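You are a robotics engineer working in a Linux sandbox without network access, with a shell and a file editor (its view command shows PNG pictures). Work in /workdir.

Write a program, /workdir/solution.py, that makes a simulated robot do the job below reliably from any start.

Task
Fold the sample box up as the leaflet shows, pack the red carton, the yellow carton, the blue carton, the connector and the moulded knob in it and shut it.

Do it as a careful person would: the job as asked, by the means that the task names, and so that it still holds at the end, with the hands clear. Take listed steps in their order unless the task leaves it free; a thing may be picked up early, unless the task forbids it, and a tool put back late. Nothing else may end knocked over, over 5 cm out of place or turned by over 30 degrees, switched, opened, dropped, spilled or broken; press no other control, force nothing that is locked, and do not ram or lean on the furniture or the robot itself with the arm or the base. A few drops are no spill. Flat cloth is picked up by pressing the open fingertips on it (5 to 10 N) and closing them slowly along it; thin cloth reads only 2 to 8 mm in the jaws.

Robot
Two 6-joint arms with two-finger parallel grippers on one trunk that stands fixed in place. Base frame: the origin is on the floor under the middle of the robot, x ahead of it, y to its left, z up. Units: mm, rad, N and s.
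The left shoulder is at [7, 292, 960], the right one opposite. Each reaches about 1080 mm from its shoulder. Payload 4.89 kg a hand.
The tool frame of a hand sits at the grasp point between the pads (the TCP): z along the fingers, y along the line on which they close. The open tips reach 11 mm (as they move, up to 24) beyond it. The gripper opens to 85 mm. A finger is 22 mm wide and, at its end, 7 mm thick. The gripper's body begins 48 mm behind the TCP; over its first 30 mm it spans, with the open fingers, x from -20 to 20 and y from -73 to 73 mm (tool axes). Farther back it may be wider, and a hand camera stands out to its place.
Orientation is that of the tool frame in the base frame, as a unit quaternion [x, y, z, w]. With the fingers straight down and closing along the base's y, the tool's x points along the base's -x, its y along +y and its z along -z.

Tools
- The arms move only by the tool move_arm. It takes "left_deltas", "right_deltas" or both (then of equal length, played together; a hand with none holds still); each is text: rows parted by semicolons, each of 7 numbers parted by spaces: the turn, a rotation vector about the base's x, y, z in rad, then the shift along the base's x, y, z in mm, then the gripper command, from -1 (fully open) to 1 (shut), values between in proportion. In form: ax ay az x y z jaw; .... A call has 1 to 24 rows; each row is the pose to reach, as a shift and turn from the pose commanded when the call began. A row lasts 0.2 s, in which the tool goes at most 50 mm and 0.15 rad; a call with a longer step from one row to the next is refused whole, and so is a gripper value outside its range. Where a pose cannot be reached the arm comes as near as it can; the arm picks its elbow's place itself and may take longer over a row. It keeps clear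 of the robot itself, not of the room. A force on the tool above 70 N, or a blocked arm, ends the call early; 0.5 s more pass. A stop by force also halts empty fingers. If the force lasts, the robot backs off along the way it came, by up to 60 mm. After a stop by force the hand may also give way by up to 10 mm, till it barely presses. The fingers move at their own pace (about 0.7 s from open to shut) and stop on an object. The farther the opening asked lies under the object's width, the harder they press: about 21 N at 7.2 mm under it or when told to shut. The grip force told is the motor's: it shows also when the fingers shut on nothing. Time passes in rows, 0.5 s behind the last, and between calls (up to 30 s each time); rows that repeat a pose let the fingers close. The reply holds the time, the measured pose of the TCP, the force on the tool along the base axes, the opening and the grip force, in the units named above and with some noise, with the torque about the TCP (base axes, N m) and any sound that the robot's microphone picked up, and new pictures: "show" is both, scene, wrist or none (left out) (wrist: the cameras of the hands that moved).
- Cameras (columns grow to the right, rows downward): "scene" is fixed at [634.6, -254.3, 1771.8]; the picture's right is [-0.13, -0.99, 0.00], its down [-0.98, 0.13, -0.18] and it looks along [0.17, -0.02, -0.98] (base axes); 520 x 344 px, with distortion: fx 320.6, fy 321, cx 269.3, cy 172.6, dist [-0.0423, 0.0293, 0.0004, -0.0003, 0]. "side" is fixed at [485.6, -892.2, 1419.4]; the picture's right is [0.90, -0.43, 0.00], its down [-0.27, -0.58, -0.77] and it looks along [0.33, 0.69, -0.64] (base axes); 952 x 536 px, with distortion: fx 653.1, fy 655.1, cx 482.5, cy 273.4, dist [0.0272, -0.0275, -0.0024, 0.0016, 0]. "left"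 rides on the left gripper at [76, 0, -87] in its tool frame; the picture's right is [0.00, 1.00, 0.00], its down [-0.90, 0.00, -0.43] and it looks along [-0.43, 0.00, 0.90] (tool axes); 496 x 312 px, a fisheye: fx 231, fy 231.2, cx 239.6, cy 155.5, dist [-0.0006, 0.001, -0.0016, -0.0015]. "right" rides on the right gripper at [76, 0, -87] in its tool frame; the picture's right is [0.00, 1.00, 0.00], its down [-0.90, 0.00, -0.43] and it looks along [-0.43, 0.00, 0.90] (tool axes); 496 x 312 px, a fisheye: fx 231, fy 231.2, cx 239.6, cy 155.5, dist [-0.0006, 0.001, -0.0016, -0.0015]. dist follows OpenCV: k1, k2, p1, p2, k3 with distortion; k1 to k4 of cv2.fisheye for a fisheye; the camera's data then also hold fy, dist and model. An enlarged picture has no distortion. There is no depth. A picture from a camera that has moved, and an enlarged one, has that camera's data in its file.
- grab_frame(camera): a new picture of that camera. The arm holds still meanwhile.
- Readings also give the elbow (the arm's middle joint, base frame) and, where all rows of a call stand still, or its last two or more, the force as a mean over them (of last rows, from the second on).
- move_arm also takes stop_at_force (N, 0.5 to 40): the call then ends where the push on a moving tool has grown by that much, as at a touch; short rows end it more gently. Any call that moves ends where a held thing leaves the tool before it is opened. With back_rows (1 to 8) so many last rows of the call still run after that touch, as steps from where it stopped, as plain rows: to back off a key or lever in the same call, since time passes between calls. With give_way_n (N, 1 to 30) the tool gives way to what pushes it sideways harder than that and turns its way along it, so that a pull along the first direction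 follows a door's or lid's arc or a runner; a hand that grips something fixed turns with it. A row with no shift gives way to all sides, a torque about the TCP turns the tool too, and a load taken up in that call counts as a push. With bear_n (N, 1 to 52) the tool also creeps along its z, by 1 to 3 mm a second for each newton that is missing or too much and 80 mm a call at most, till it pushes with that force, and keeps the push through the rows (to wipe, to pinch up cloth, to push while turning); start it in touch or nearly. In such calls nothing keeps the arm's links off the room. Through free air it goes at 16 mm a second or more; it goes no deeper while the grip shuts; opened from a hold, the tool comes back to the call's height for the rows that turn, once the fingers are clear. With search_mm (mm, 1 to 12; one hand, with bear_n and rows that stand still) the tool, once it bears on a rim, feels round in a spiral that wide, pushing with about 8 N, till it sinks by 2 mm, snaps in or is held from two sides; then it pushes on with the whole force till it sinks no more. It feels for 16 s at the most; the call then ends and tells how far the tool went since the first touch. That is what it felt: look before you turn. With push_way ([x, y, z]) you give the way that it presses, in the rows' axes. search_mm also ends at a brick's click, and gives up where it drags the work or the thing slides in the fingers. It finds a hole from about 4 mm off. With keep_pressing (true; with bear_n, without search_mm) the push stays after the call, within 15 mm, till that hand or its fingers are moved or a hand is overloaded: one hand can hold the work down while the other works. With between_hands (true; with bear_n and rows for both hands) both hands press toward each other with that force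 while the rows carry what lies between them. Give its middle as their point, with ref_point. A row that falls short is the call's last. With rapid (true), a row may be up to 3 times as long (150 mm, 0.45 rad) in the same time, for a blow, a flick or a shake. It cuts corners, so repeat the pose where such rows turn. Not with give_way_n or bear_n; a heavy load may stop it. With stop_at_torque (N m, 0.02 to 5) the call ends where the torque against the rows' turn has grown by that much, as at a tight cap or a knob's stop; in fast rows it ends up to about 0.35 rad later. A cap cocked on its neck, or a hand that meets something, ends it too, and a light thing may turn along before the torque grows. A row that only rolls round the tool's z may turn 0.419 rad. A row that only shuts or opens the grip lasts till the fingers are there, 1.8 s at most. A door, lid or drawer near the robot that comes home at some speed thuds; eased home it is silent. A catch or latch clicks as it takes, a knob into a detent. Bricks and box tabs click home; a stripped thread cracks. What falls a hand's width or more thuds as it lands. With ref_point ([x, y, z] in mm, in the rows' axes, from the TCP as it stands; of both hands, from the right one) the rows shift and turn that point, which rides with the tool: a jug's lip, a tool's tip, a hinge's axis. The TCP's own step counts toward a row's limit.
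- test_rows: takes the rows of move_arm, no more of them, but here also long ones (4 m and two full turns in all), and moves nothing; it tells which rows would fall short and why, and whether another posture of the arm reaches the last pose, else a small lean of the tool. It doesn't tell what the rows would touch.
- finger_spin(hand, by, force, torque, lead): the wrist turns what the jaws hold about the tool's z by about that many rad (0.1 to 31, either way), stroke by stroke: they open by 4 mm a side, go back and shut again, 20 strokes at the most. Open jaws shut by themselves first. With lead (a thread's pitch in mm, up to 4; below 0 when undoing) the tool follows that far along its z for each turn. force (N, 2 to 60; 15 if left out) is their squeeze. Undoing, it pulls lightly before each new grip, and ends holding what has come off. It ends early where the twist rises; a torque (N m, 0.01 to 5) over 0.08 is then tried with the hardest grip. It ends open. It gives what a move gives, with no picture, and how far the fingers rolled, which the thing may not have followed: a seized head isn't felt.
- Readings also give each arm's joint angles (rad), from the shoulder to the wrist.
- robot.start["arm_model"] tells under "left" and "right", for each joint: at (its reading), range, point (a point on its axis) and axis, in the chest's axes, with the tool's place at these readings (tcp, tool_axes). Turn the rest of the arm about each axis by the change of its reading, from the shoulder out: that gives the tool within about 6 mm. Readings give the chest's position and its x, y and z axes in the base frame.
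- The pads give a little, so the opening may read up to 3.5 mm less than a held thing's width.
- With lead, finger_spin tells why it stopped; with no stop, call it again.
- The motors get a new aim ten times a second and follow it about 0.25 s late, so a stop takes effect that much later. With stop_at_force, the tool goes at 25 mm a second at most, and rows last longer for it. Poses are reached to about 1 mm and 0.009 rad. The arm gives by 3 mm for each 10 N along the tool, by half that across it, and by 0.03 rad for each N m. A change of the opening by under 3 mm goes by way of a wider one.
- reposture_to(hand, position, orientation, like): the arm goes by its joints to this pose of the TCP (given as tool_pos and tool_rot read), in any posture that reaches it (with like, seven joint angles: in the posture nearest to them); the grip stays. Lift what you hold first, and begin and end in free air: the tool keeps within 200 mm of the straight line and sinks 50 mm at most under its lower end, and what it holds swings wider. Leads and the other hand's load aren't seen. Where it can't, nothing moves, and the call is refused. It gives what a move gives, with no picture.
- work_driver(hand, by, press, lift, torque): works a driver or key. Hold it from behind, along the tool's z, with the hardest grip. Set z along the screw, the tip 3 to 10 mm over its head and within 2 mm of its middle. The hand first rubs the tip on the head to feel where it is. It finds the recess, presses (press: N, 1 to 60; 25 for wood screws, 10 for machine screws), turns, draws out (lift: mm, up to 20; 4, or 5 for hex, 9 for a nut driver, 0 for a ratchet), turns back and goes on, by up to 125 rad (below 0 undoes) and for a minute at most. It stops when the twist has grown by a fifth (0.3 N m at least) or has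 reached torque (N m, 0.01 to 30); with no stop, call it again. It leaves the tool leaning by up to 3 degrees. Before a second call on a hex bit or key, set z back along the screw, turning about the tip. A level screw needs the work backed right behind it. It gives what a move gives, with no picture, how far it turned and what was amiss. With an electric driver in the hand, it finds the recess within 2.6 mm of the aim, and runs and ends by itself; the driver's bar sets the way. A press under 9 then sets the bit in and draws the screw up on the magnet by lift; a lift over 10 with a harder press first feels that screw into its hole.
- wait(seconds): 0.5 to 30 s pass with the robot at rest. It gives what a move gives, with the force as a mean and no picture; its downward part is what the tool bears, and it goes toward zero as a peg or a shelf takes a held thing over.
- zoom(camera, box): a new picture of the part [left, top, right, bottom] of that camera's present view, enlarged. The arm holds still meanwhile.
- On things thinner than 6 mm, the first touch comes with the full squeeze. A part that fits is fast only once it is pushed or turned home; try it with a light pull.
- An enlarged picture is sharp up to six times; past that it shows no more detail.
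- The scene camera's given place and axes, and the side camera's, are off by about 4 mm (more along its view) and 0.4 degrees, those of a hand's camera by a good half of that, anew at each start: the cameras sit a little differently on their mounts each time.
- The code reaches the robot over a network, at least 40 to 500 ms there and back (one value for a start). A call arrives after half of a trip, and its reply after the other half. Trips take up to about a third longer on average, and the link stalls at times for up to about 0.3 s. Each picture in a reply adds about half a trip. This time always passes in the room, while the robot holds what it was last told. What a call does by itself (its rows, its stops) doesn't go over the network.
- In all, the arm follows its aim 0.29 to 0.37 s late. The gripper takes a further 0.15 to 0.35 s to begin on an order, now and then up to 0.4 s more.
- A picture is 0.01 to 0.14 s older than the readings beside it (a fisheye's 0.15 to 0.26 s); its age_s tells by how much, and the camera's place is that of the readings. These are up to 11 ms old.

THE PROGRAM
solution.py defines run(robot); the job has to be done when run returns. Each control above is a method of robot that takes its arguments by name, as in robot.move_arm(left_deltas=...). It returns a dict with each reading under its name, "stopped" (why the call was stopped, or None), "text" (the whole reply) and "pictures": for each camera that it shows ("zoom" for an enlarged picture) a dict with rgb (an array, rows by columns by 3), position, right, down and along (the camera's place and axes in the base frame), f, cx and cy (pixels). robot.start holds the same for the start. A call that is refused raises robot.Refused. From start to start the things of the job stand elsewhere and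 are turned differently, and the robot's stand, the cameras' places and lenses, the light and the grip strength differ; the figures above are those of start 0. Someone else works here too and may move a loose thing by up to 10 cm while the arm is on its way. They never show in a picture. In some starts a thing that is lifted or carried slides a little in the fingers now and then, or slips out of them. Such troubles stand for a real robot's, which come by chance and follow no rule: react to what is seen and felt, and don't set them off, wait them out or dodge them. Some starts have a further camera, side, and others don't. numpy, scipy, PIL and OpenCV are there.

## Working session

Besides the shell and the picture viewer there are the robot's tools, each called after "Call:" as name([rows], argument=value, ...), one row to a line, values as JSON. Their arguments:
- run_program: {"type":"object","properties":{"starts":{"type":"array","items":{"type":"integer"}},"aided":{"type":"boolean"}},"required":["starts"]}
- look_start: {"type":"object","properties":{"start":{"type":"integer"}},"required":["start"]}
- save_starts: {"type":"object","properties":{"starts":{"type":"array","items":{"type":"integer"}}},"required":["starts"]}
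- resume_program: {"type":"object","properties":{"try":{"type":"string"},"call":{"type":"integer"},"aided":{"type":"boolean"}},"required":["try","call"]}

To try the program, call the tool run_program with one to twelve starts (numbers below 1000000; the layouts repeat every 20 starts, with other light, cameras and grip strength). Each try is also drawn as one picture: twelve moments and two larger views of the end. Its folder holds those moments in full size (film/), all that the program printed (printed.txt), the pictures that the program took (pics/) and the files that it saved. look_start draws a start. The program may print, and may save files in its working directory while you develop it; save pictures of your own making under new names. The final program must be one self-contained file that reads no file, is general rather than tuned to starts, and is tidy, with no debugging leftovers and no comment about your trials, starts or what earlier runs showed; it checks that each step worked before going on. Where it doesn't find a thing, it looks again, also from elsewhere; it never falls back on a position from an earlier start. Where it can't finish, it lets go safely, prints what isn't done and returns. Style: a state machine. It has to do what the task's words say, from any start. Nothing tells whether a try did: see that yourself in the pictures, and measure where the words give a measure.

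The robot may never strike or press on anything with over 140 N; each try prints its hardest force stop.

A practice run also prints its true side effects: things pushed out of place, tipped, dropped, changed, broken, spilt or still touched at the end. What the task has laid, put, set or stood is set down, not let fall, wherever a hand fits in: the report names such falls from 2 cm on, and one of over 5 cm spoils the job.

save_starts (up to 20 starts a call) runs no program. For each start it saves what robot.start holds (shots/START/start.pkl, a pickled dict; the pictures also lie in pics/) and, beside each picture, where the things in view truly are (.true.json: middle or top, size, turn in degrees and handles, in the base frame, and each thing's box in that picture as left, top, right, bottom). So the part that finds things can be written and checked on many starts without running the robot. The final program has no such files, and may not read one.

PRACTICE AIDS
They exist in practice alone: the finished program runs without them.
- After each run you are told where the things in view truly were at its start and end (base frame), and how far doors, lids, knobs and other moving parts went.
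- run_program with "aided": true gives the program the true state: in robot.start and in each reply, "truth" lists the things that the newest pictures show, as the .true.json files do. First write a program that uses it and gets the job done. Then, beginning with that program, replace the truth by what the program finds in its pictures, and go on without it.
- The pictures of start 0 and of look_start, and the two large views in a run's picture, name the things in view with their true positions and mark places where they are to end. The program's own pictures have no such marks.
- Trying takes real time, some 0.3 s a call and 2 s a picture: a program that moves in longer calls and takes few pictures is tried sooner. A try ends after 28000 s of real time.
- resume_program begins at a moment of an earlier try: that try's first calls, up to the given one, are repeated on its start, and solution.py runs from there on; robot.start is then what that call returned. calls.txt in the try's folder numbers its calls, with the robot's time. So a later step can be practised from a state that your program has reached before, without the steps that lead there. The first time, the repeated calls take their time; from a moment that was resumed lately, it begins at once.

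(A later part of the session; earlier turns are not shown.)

View /workdir/runs/055_start302/film.png

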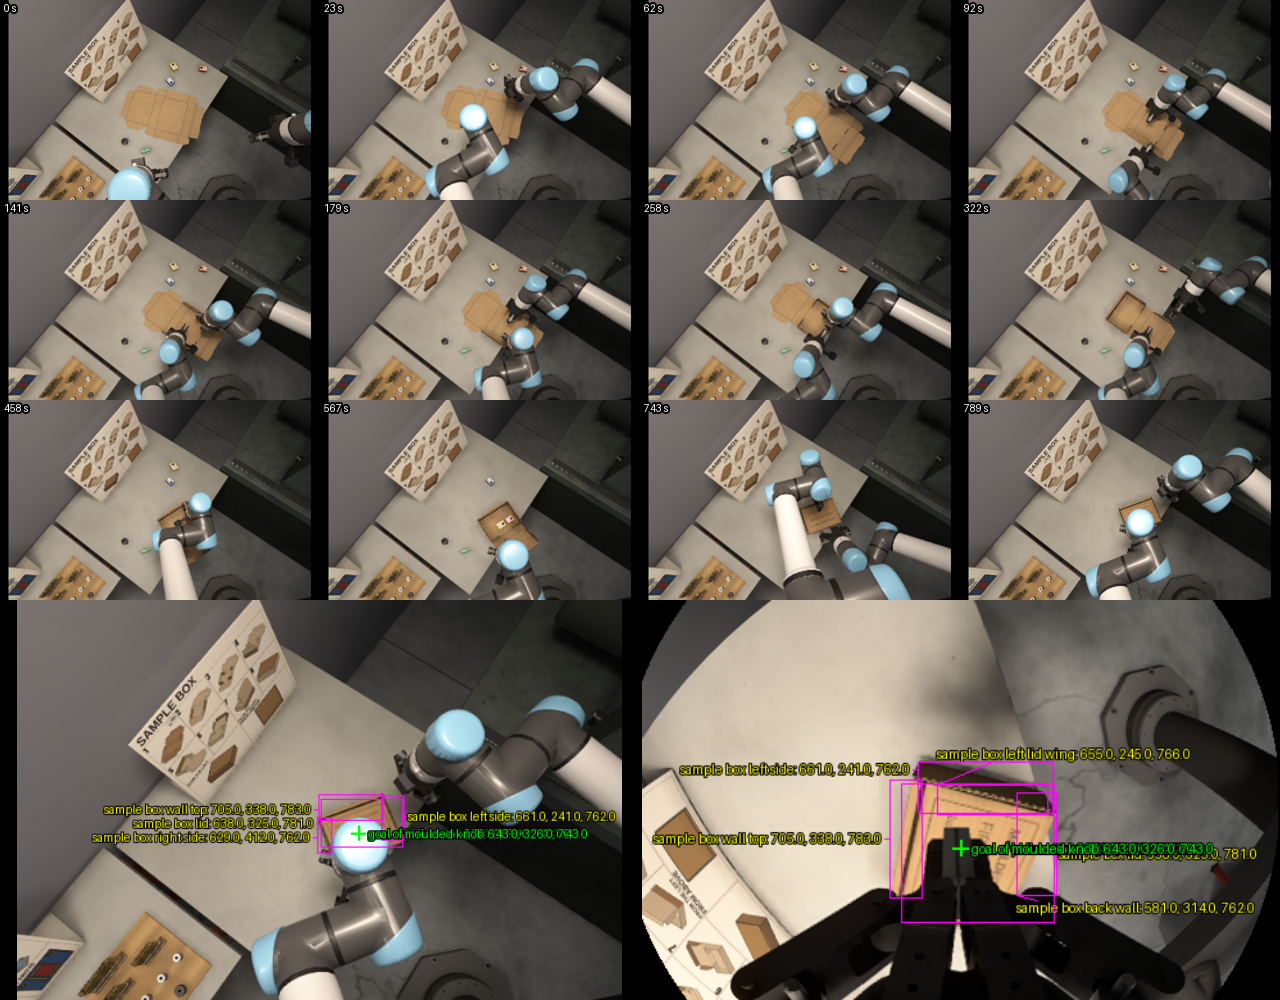

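```bash
cd /workdir && cat mk.sh && wc -l src/*.py solution.py && awk 'length>120 {print FILENAME": "FNR": "length}' src/*.py
```

```text
#!/bin/bash
cd /workdir; cat "$@" > solution.py; python3 -c "import ast;ast.parse(open('solution.py').read())"
   737 src/job.py
   114 src/model.py
   277 src/motion.py
   115 src/paths.py
   355 src/vision.py
  1598 solution.py
  3196 total
src/job.py: 250: 123
src/job.py: 254: 122
src/job.py: 515: 122
src/job.py: 636: 121
src/job.py: 671: 123
src/job.py: 676: 121
src/job.py: 677: 125
src/job.py: 679: 124
src/model.py: 31: 123
src/motion.py: 245: 122
src/vision.py: 228: 140
```

```bash
cd /workdir && cat src/motion.py
```

```text
"""Folds the sample box, packs it and shuts it.

The box is followed as a model of panels and creases that is fitted to the hand cameras' pictures. Flaps are lifted
from below where they overhang the table's edge, and are bent past their place because the card springs back.
Lengths are in mm and angles in degrees.
"""
import re
from collections import Counter

import cv2
import numpy as np
from scipy import ndimage
from scipy.spatial.transform import Rotation

UP = np.array([0.0, 0.0, 1.0])
HANDS = ('left', 'right')
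OTHER = {'left': 'right', 'right': 'left'}


class Setback(Exception):
    """A step did not work."""


# ---------------------------------------------------------------- geometry

def unit(v):
    v = np.asarray(v, float)
    return v / np.linalg.norm(v)


def turn(axis, degrees):
    return Rotation.from_rotvec(unit(axis) * np.radians(degrees)).as_matrix()


def wrap(degrees, period=360):
    return (degrees + period / 2) % period - period / 2


def heading(v):
    return np.degrees(np.arctan2(v[1], v[0]))


def planar(degrees):
    return np.array([np.cos(np.radians(degrees)), np.sin(np.radians(degrees))])


def level(degrees):
    return np.array([*planar(degrees), 0.0])


def apart(a, b):
    return np.hypot(a[0] - b[0], a[1] - b[1])


def clearance(polygon, points):
    """The least distance of the points from the polygon's convex hull, seen from above; negative inside."""
    hull = cv2.convexHull(np.float32(polygon)[:, :2].copy())
    return min((-cv2.pointPolygonTest(hull, (float(p[0]), float(p[1])), True) for p in points), default=np.inf)


class Frame:
    """A frame on the table top: u and v lie in it, z is the height over it."""

    def __init__(self, origin, yaw):
        self.origin, self.yaw = np.array(origin, float), wrap(yaw)
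        self.R = np.stack([level(yaw), level(yaw + 90), UP], 1)

    def point(self, u, v, z=0.0):
        return self.origin + self.way(u, v, z)

    def way(self, u, v, z=0.0):
        return self.R @ np.array([u, v, z], float)

    def local(self, p):
        return (np.asarray(p, float) - self.origin) @ self.R


# ---------------------------------------------------------------- moving

# The wrist's greatest distance from the shoulder, and its least from the shoulder's axis.
REACH, CLOSEST = 910.0, 295.0


def tip_length(width):
    """How far the fingertips reach beyond the TCP at this opening."""
    return float(np.interp(width, [0, 10, 20, 40, 60, 75, 85], [24, 24, 23.7, 22, 18.5, 14.5, 11]))


class Pose:
    """A hand's pose: the middle between its fingertips, the way its camera faces while it is upright,
    the lean of its body (a level vector), its opening and the opening asked of it."""

    def __init__(self, tip, facing, lean=(0, 0, 0), width=0.0, asked=None):
        self.tip, self.facing, self.lean = np.array(tip, float), facing, np.array(lean, float)
        self.width, self.asked = width, width if asked is None else asked

    @classmethod
    def from_axes(cls, tip, R, width):
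        body = -R[:, 2]
        lean = level(heading(body)) * np.degrees(np.arccos(np.clip(body[2], -1, 1)))
        tilt = Rotation.from_rotvec(np.radians(np.cross(UP, lean))).as_matrix()
        return cls(tip, heading(tilt.T @ R[:, 0]), lean, width)

    @property
    def R(self):
        tilt = Rotation.from_rotvec(np.radians(np.cross(UP, self.lean))).as_matrix()
        return tilt @ np.stack([level(self.facing), level(self.facing - 90), -UP], 1)

    @property
    def tcp(self):
        return self.tip - self.R[:, 2] * tip_length(self.width)

    @property
    def wrist(self):
        return self.tcp - 242 * self.R[:, 2]

    def but(self, **changes):
        values = dict(tip=self.tip, facing=self.facing, lean=self.lean, width=self.width)
        if 'width' not in changes:
            values['asked'] = self.asked
        return Pose(**(values | changes))

    def shifted(self, by):
        return self.but(tip=self.tip + by)

    def raised(self, height):
        return self.but(tip=[*self.tip[:2], max(self.tip[2], height)])

    def carried(self, start, end):
        """This pose as it rides along with a frame that goes from start to end."""
        return self.but(tip=end.point(*start.local(self.tip)), facing=self.facing + end.yaw - start.yaw,
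                        lean=end.R @ start.R.T @ self.lean)

    def fingers(self, step=1.0):
        """Points on the edges of both fingers, from the middle of their tips."""
        back = np.arange(0, 60, step)
        thick = np.interp(back, [0, 6.9, 7, 30, 52, 60], [7, 7, 13, 15, 33, 39])
        wide = np.where(back < 7, 11, 14)
        return np.concatenate([np.stack([x * wide, side * (self.width / 2 + y * thick), -back], 1)
                               for x in (-1, 0, 1) for side in (-1, 1) for y in (0, 1)]) @ self.R.T

    def gap(self, points):
        """The least distance from the points to the fingers, knuckles, body and camera."""
        half, local = self.width / 2, (points - self.tip) @ self.R
        local[:, 1] = np.abs(local[:, 1])
        blocks = np.array([[(-11, half, -7), (11, half + 7, 0)], [(-14, half, -32), (14, half + 14, -7)],
                           [(-14, 0, -46), (14, half + 22, -32)], [(-20, 0, -110), (20, 73, -58)],
                           [(-14, 0, -58), (14, half + 33, -46)], [(-55, 0, -200), (100, 38, -105)]])
        outside = np.maximum(blocks[:, 0] - local[:, None], local[:, None] - blocks[:, 1])
        return np.linalg.norm(np.maximum(outside, 0), axis=2).min()


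class Arms:
    """Moves the two hands through lists of poses and keeps the newest readings."""

    def __init__(self, robot):
        self.robot, self.reading, self.calls, self.clicks = robot, dict(robot.start), 0, 0
        chest, axes = np.array(robot.start['chest position']), np.array(robot.start['chest axes'])
        self.base = {h: chest + np.array(robot.start['arm_model'][h]['point'][0]) @ axes for h in HANDS}
        self.aim = {h: self.pose(h, min(self.width(h), 85.0)) for h in HANDS}

    def call(self, name, **arguments):
        reply = getattr(self.robot, name)(**arguments)
        self.reading.update(reply)
        self.calls += 1
        self.clicks += reply['text'].count('click')
        return reply

    def width(self, hand):
        return self.reading[hand + '_gripper_width']

    def bearing(self, hand):
        """How hard the hand presses down."""
        return self.reading[hand + '_wrist_force'][2]

    def pose(self, hand, width=None):
        R = Rotation.from_quat(self.reading[hand + '_tool_rot']).as_matrix()
        width = self.aim[hand].width if width is None else width
        return Pose.from_axes(self.reading[hand + '_tool_pos'] + R[:, 2] * tip_length(width), R, width)

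    def settle(self, *hands):
        """Takes the measured pose as the commanded one; right when the hand bears no load."""
        for hand in hands:
            self.aim[hand] = self.pose(hand).but(asked=self.aim[hand].asked)

    def homeward(self, hand, point):
        return level(heading(self.base[hand] - point))

    def roll(self, hand, pose):
        """The wrist's roll: zero when the camera faces the arm's own base."""
        return wrap(pose.facing - heading(self.base[hand] - pose.tip))

    def stretch(self, hand, poses):
        """The greatest distance of the wrist from the shoulder."""
        return max(np.linalg.norm(p.wrist - self.base[hand]) for p in poses)

    def within_reach(self, hand, path, way, most=30):
        """The poses path(lean) for the least lean along this way with which the arm reaches them all."""
        for degrees in range(0, most + 1, 2):
            poses = path(way * degrees)
            if self.stretch(hand, poses) <= REACH:
                break
        return poses

    def spin(self, hand, a, b):
        """The turn from one pose's facing to the other's that keeps the wrist's roll in range."""
        swing = wrap(heading(self.base[hand] - b.tip) - heading(self.base[hand] - a.tip))
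        return self.roll(hand, b) - self.roll(hand, a) + swing

    def rows_needed(self, hand, a, b, step):
        angle = np.radians(np.hypot(self.spin(hand, a, b), np.linalg.norm(b.lean - a.lean)) * 1.1)
        distance = np.linalg.norm(b.tcp - a.tcp)
        return max(1, int(np.ceil(max(distance / step, (distance + 24 * angle) / 47, angle / 0.145))))

    def rows_between(self, hand, a, b, count):
        mix = lambda p, q, k: p + (q - p) * k / count
        return [Pose(mix(a.tip, b.tip, k), mix(a.facing, a.facing + self.spin(hand, a, b), k), mix(a.lean, b.lean, k),
                     mix(a.width, b.width, k), b.asked if k == count else mix(a.asked, b.asked, k))
                for k in range(1, count + 1)]

    def rows_through(self, paths, step):
        """The poses of all rows. Hands with equally many poses reach each of them together."""
        legs = {h: list(zip([self.aim[h]] + poses, poses)) for h, poses in paths.items()}
        counts = {h: [self.rows_needed(h, a, b, step) for a, b in legs[h]] for h in paths}
        if len({len(poses) for poses in paths.values()}) == 1:
            counts = dict.fromkeys(paths, np.max(list(counts.values()), 0))
        return {h: [row for (a, b), count in zip(legs[h], counts[h]) for row in self.rows_between(h, a, b, count)]
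                for h in paths}

    def row(self, hand, pose):
        start = self.aim[hand]
        jaw = np.clip(1 - 2 * pose.asked / 85, -1, 1)
        values = [*Rotation.from_matrix(pose.R @ start.R.T).as_rotvec(), *(pose.tcp - start.tcp), jaw]
        return ' '.join('%.5f' % x for x in values)

    def move(self, paths, step=44.0, carrying=False, retreating=False, show=None, **options):
        """Runs each hand through its poses. Returns whether a touch (stop_at_force) ended the motion early.
        A blocked arm goes back the way it came."""
        starts, rows = dict(self.aim), self.rows_through(paths, step)
        count = max(len(r) for r in rows.values())
        for first in range(0, count, 24):
            batch = {h: [r[min(k, len(r) - 1)] for k in range(first, min(count, first + 24))]
                     for h, r in rows.items()}
            deltas = {h + '_deltas': '; '.join(self.row(h, p) for p in r) for h, r in batch.items()}
            reply = self.call('move_arm', **deltas, **options, **({'show': show} if show and first + 24 >= count else {}))
            stopped, short = reply['stopped'], 'out of reach' in reply['text']
            if not stopped and not short:
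                self.aim.update({h: r[-1] for h, r in batch.items()})
                continue
            found = re.search(r'stopped in row (\d+)', reply['text'])
            done = first + (int(found[1]) if found else 24)
            rest = {h: r[min(done, len(r) - 1):] for h, r in rows.items()}
            self.aim.update({h: r[0] for h, r in rest.items()})
            self.settle(*paths)
            if stopped and 'left the tool' in stopped and not carrying:
                return self.move(rest, step, carrying, retreating, show, **options)
            if stopped and 'blocked' in stopped and not retreating:
                self.move({h: [p.but(width=self.aim[h].width, asked=self.aim[h].asked)
                               for p in r[:max(0, done - 3)][::-1] + [starts[h]]] for h, r in rows.items()},
                          retreating=True)
                raise Setback(stopped)
            if stopped and 'left the tool' not in stopped and 'stop_at_force' in options:
                return True
            raise Setback(stopped or 'a pose is out of reach')
        return False

    def press(self, hands, force, keep=False, depth=16):
        """Presses straight down where the hands stand, on something that is at most this far below."""
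        lowest = {h: self.pose(h).tip[2] - depth for h in hands}
        for _ in range(5):
            self.move({h: [self.aim[h]] * 6 for h in hands}, bear_n=force, push_way=[0, 0, -1],
                      **({'keep_pressing': True} if keep else {}))
            if any(self.pose(h).tip[2] < lowest[h] for h in hands):
                break
            if all(self.bearing(h) > 0.6 * force for h in hands):
                return
        raise Setback('nothing bears the hand where it presses')
```

```bash
cd /workdir && cat src/model.py src/paths.py
```

```text
# ---------------------------------------------------------------- the box and the things to pack

CARD = 3.0


def mirrored(half):
    return half + [(-u, v) for u, v in reversed(half)]


def blank_panels():
    """Each panel of the flat blank: its parent, a point of its crease, the way it runs from there, its outline."""
    panels = {
        'floor': (None, (0, 0), (0, 1), mirrored([(86.5, -64), (86.5, 64)])),
        'front': ('floor', (0, -64), (0, -1), mirrored([(88.3, -105), (88.3, -64)])),
        'top': ('front', (0, -105), (0, -1), mirrored([(84.5, -111.7), (84.5, -105)])),
        'inner': ('top', (0, -111.7), (0, -1), mirrored([(30.5, -149.6), (33, -152.5), (63, -152.5), (65.5, -149.6),
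                                                         (81.7, -149.6), (84, -111.7)])),
        'back': ('floor', (0, 64), (0, 1), mirrored([(86.8, 64), (86.8, 105)])),
        'lid': ('back', (0, 105), (0, 1), mirrored([(83.3, 105), (83.3, 223)])),
        'tuck': ('lid', (0, 223), (0, 1), mirrored([(77.2, 223), (67.3, 256)]))}
    for s in (1, -1):
        flip = lambda outline: [(s * u, v) for u, v in outline[::s]]
        panels['side', s] = ('floor', (86.5 * s, 0), (s, 0), flip([(86.5, -61.5), (127.8, -61.5), (127.8, 61.5),
                                                                   (86.5, 61.5)]))
        panels['ear', s, -1] = (('side', s), (0, -60.7), (0, -1), flip([(90.3, -113), (116, -113), (126.2, -92.7),
                                                                        (126.2, -60.7), (90.3, -60.7)]))
        panels['ear', s, 1] = (('side', s), (0, 60.7), (0, 1), flip([(90.3, 60.7), (126.2, 60.7), (126.2, 91),
                                                                     (116.5, 109.4), (90.3, 109.4)]))
        panels['wing', s] = ('lid', (81.8 * s, 0), (s, 0), flip([(81.8, 111.5), (89.5, 112.6), (95.5, 117), (103, 125),
                                                                 (109, 134.7), (115.2, 148.3), (115.2, 204), (81.8, 217)]))
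    return panels


PANELS = blank_panels()
# The creases that stay as they are once the front wall's tabs are home.
LOCKED = {name: 89.0 for name in [('side', 1), ('side', -1), ('ear', 1, -1), ('ear', -1, -1), 'front', 'top', 'inner']}


class Box(Frame):
    """The sample box: the frame of its floor (v points to the lid) and the angle of each crease."""

    def __init__(self, origin, yaw, folds=None):
        super().__init__(origin, yaw)
        self.folds = {name: 0.0 for name in PANELS} | (folds or {})

    @property
    def locked(self):
        return all(self.folds[name] == angle for name, angle in LOCKED.items())

    @property
    def lid_slope(self):
        """0 while the lid lies flat and open, 180 when it is shut."""
        return self.folds['back'] + self.folds['lid']

    @property
    def shut(self):
        return self.lid_slope > 171

    def at(self, frame):
        return Box(frame.origin, frame.yaw, self.folds)

    def folded(self, folds):
        return Box(self.origin, self.yaw, self.folds | folds)

    def placements(self):
        """For each panel, the turn and shift that take its flat mid-plane to where it is now."""
        placed = {None: (self.R, self.point(0, 0, CARD / 2))}
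        for name, (parent, crease, run, _) in PANELS.items():
            (c, s), out, crease = planar(self.folds[name]), np.array([*run, 0.0]), np.array([*crease, 0.0])
            fold = np.eye(3) + (c - 1) * (np.outer(out, out) + np.outer(UP, UP)) \
                + s * (np.outer(UP, out) - np.outer(out, UP))
            R, t = placed[parent]
            placed[name] = (R @ fold, t + R @ (crease - fold @ crease))
        del placed[None]
        return placed

    def outlines(self, offset=0.0):
        return {name: np.array([(u, v, offset) for u, v in PANELS[name][3]]) @ R.T + t
                for name, (R, t) in self.placements().items()}

    def corners(self):
        return np.concatenate(list(self.outlines().values()))


SIZES = {'red carton': (42, 30, 17), 'yellow carton': (42, 30, 17), 'blue carton': (42, 30, 17),
         'connector': (46, 18, 17), 'moulded knob': (32, 32, 16)}


class Thing(Frame):
    """One of the things to pack, as it lies: u runs along its longer level side."""

    def __init__(self, name, origin, yaw, size=None):
        super().__init__(origin, yaw)
        self.name, self.size, self.round = name, size or SIZES[name], 'knob' in name

    def at(self, frame):
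        return Thing(self.name, frame.origin, frame.yaw, self.size)

    def corners(self):
        a, b, height = self.size
        ring = [planar(k * 22.5) * a / 2 for k in range(16)] if self.round else rectangle(a, b)
        return np.array([self.point(u, v, z) for z in (0, height) for u, v in ring])

    def footprint(self):
        return self.corners()[:16 if self.round else 4]

    def rim(self):
        top = self.footprint() + UP * self.size[2]
        return np.concatenate([top + (np.roll(top, 1, 0) - top) * k / 6 for k in range(6)])


def rectangle(length, width):
    return [(-length / 2, -width / 2), (length / 2, -width / 2), (length / 2, width / 2), (-length / 2, width / 2)]

# ---------------------------------------------------------------- paths on the box
# s is +1 or -1: the side of the box, along its u, from which a hand works.

def touching(pose, box, panel, place, gap=0.0, along_with=None):
    """The pose, shifted so that its fingers touch the panel from outside at this place of the flat blank;
    along_with is a further panel that lies in the same plane."""
    R, t = box.placements()[panel]
    outline = np.array(PANELS[panel][3] + PANELS[along_with or panel][3])
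    fingers = pose.fingers() @ R
    flat = fingers[:, :2] + place
    over = ((flat >= outline.min(0) - 1) & (flat <= outline.max(0) + 1)).all(1)
    return pose.but(tip=R @ [*place, -CARD / 2 - fingers[over, 2].max() - gap] + t)


def sweep_path(box, panel, along, top, facing, aside):
    """A leaning finger's way in under an overhanging flap, round with it up to the angle top, and off it again."""
    parent, crease, run, outline = PANELS[panel]
    out, length = box.placements()[parent][0] @ [*run, 0], np.max((np.array(outline) - crease) @ run)
    finger = Pose(box.origin, facing, out * 40 + aside)

    def at(angle):
        radius = length - np.interp(angle, [0, 45, 130], [4, 11, 12])
        place = np.add(crease, np.multiply(run, radius)) + along * np.abs(run[::-1])
        return touching(finger, box.folded({panel: angle}), panel, place)

    arc = [at(a) for a in np.linspace(0, top, int(top / 10) + 1)]
    outside = arc[0].shifted(out * 18 - UP * 4)
    return outside.shifted(UP * 50), [outside, arc[0].shifted(-UP * 4)] + arc, arc[::-3][1:4]


def ear_path(box, s, end, top, lean):
    """An upright finger's way round with an ear up to the angle top, and back off it."""
    ear, finger = ('ear', s, end), Pose(box.origin, heading(box.way(s, 0)), lean)

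    def at(angle, gap=0.0):
        pose = touching(finger, box.folded({('side', s): 86, ear: angle}), ear, (103 * s, 90.7 * end), gap)
        return pose.but(tip=[*pose.tip[:2], box.origin[2] + 18])

    return [at(0, 14)] + [at(a) for a in np.linspace(0, top, 12)] + [at(top - a) for a in (30, 55, 80)]


def front_path(box, s):
    """A finger's way in under the front wall, up with it, and over with the inner wall."""
    out, facing = box.way(0, -1), heading(box.way(s, 0))
    at = lambda folds, lean, v: touching(Pose(box.origin, facing, out * lean), box.folded(folds), 'inner', (30 * s, v))
    rise = [at({'front': a, 'top': 0, 'inner': 0}, 45 - a / 6, np.interp(a, [0, 45], [-142, -140]))
            for a in np.linspace(0, 90, 11)]
    roll = [at({'front': 90, 'top': a, 'inner': 0}, np.interp(a, [0, 70], [30, 0]), -140) for a in range(10, 91, 10)]
    outside = rise[0].shifted(out * 30 - UP * 4)
    return outside.shifted(UP * 50), [outside, rise[0].shifted(-UP * 4)] + rise, roll


def front_pinch(box, s, angle, slack=0.0):
    """Upright jaws with one pad behind the front wall and one tip on the inner wall, turned over by this angle."""
    out, z = np.array([-6.7, 42.5]) + 28 * planar(90 + angle) - CARD / 2 * planar(180 + angle)
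    width = CARD / 2 + slack - out
    return Pose(box.point(30 * s, -64 - out - width / 2, z), heading(box.way(s, 0)), width=width)


def regrip_path(box, s):
    """Open jaws' way round a front wall that has been rolled over before, and up with it."""
    return [straddle(box, s, rear, front, along=30 * s)
            for rear, front in (((-116, 24), (-64, 72)), ((-67, 26), (-15, 72)), ((-67, 30), (-16, 52)))]


def back_path(box, s, first):
    """A finger's way under the overhanging back wall, first at this v, and up with it."""
    out = box.way(s * np.cos(np.radians(30)), np.sin(np.radians(30)))
    return [touching(Pose(box.origin, heading(out), out * np.interp(a, [40, 90], [62, 50])), box.folded({'back': a}),
                     'back', (62 * s, np.interp(a, [15, 45], [first, 95])), along_with='lid')
            for a in np.linspace(box.folds['back'], 91, 14)]


def lid_ridge(back, lid):
    """Where the tuck's crease is, as (v, z)."""
    return np.array([64, CARD / 2]) + 41 * planar(back) + 118 * planar(back + lid)


def straddle(box, s, rear, front, aside=0.0, along=0.0):
    """Jaws whose tips are at these two places (v, z) over the box."""
    span = np.subtract(front, rear)
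    tilt = wrap(180 - heading(span), 180)
    R = turn(box.way(1, 0), -tilt) @ turn(box.way(0, 1), s * aside) @ Pose(box.origin, heading(box.way(s, 0))).R
    middle = rear + span / 2 + 11 * np.sin(np.radians(aside)) * planar(90 - tilt)
    return Pose.from_axes(box.point(along, *middle), R, np.linalg.norm(span))


def lid_push(box, s, way):
    """Open jaws round the tuck, the rear pad pushing the lid from behind till it slopes this way."""
    back = min(90, box.folds['back'] + 0.92 * (way - box.lid_slope))
    below, lean = np.interp(way, [57, 99, 120], [14, 18, 30]), np.interp(way, [71, 85, 109, 120], [15, 18, 34, 42])
    off = CARD / 2 + below * np.tan(np.radians(max(0, 90 - way - lean)))
    rear = lid_ridge(back, way - back) - below * planar(way) + off * planar(way - 90)
    return straddle(box, s, rear, rear + np.interp(way, [95, 110], [60, 68]) * planar(180 - lean), 8)


def lid_cradle(box, s, lid, tuck, on_lid, on_tuck, aside=0.0):
    """Jaws with one tip on the lid and one on the tuck, at these distances from the crease between them."""
    ridge, way = lid_ridge(90, lid), 90 + lid
    return straddle(box, s, ridge - on_lid * planar(way) + CARD / 2 * planar(way - 90),
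                    ridge + on_tuck * planar(way + tuck) + CARD / 2 * planar(way + tuck - 90), aside)


def wall_pinch(box, s, z, width, asked=None):
    """Jaws round the front wall that lean out over a side, clear of the lid's way."""
    return Pose(box.point(49 * s, -60, z), heading(box.way(s, 0)), box.way(45 * s, 0), width, asked)


def route(start, goal, spin, lead=1.0):
    """Frames from start to goal; with lead under 1 the turn comes early, over 1 late."""
    a, b = start.point(0, 40), goal.point(0, 40)
    steps = max(2, int(max(apart(a, b) / 20, abs(spin) / 8)) + 1)
    yaws = [(k / steps, start.yaw + spin * (k / steps) ** lead) for k in range(steps + 1)]
    return [Frame(a + (b - a) * k - 40 * level(yaw + 90), yaw) for k, yaw in yaws]
```

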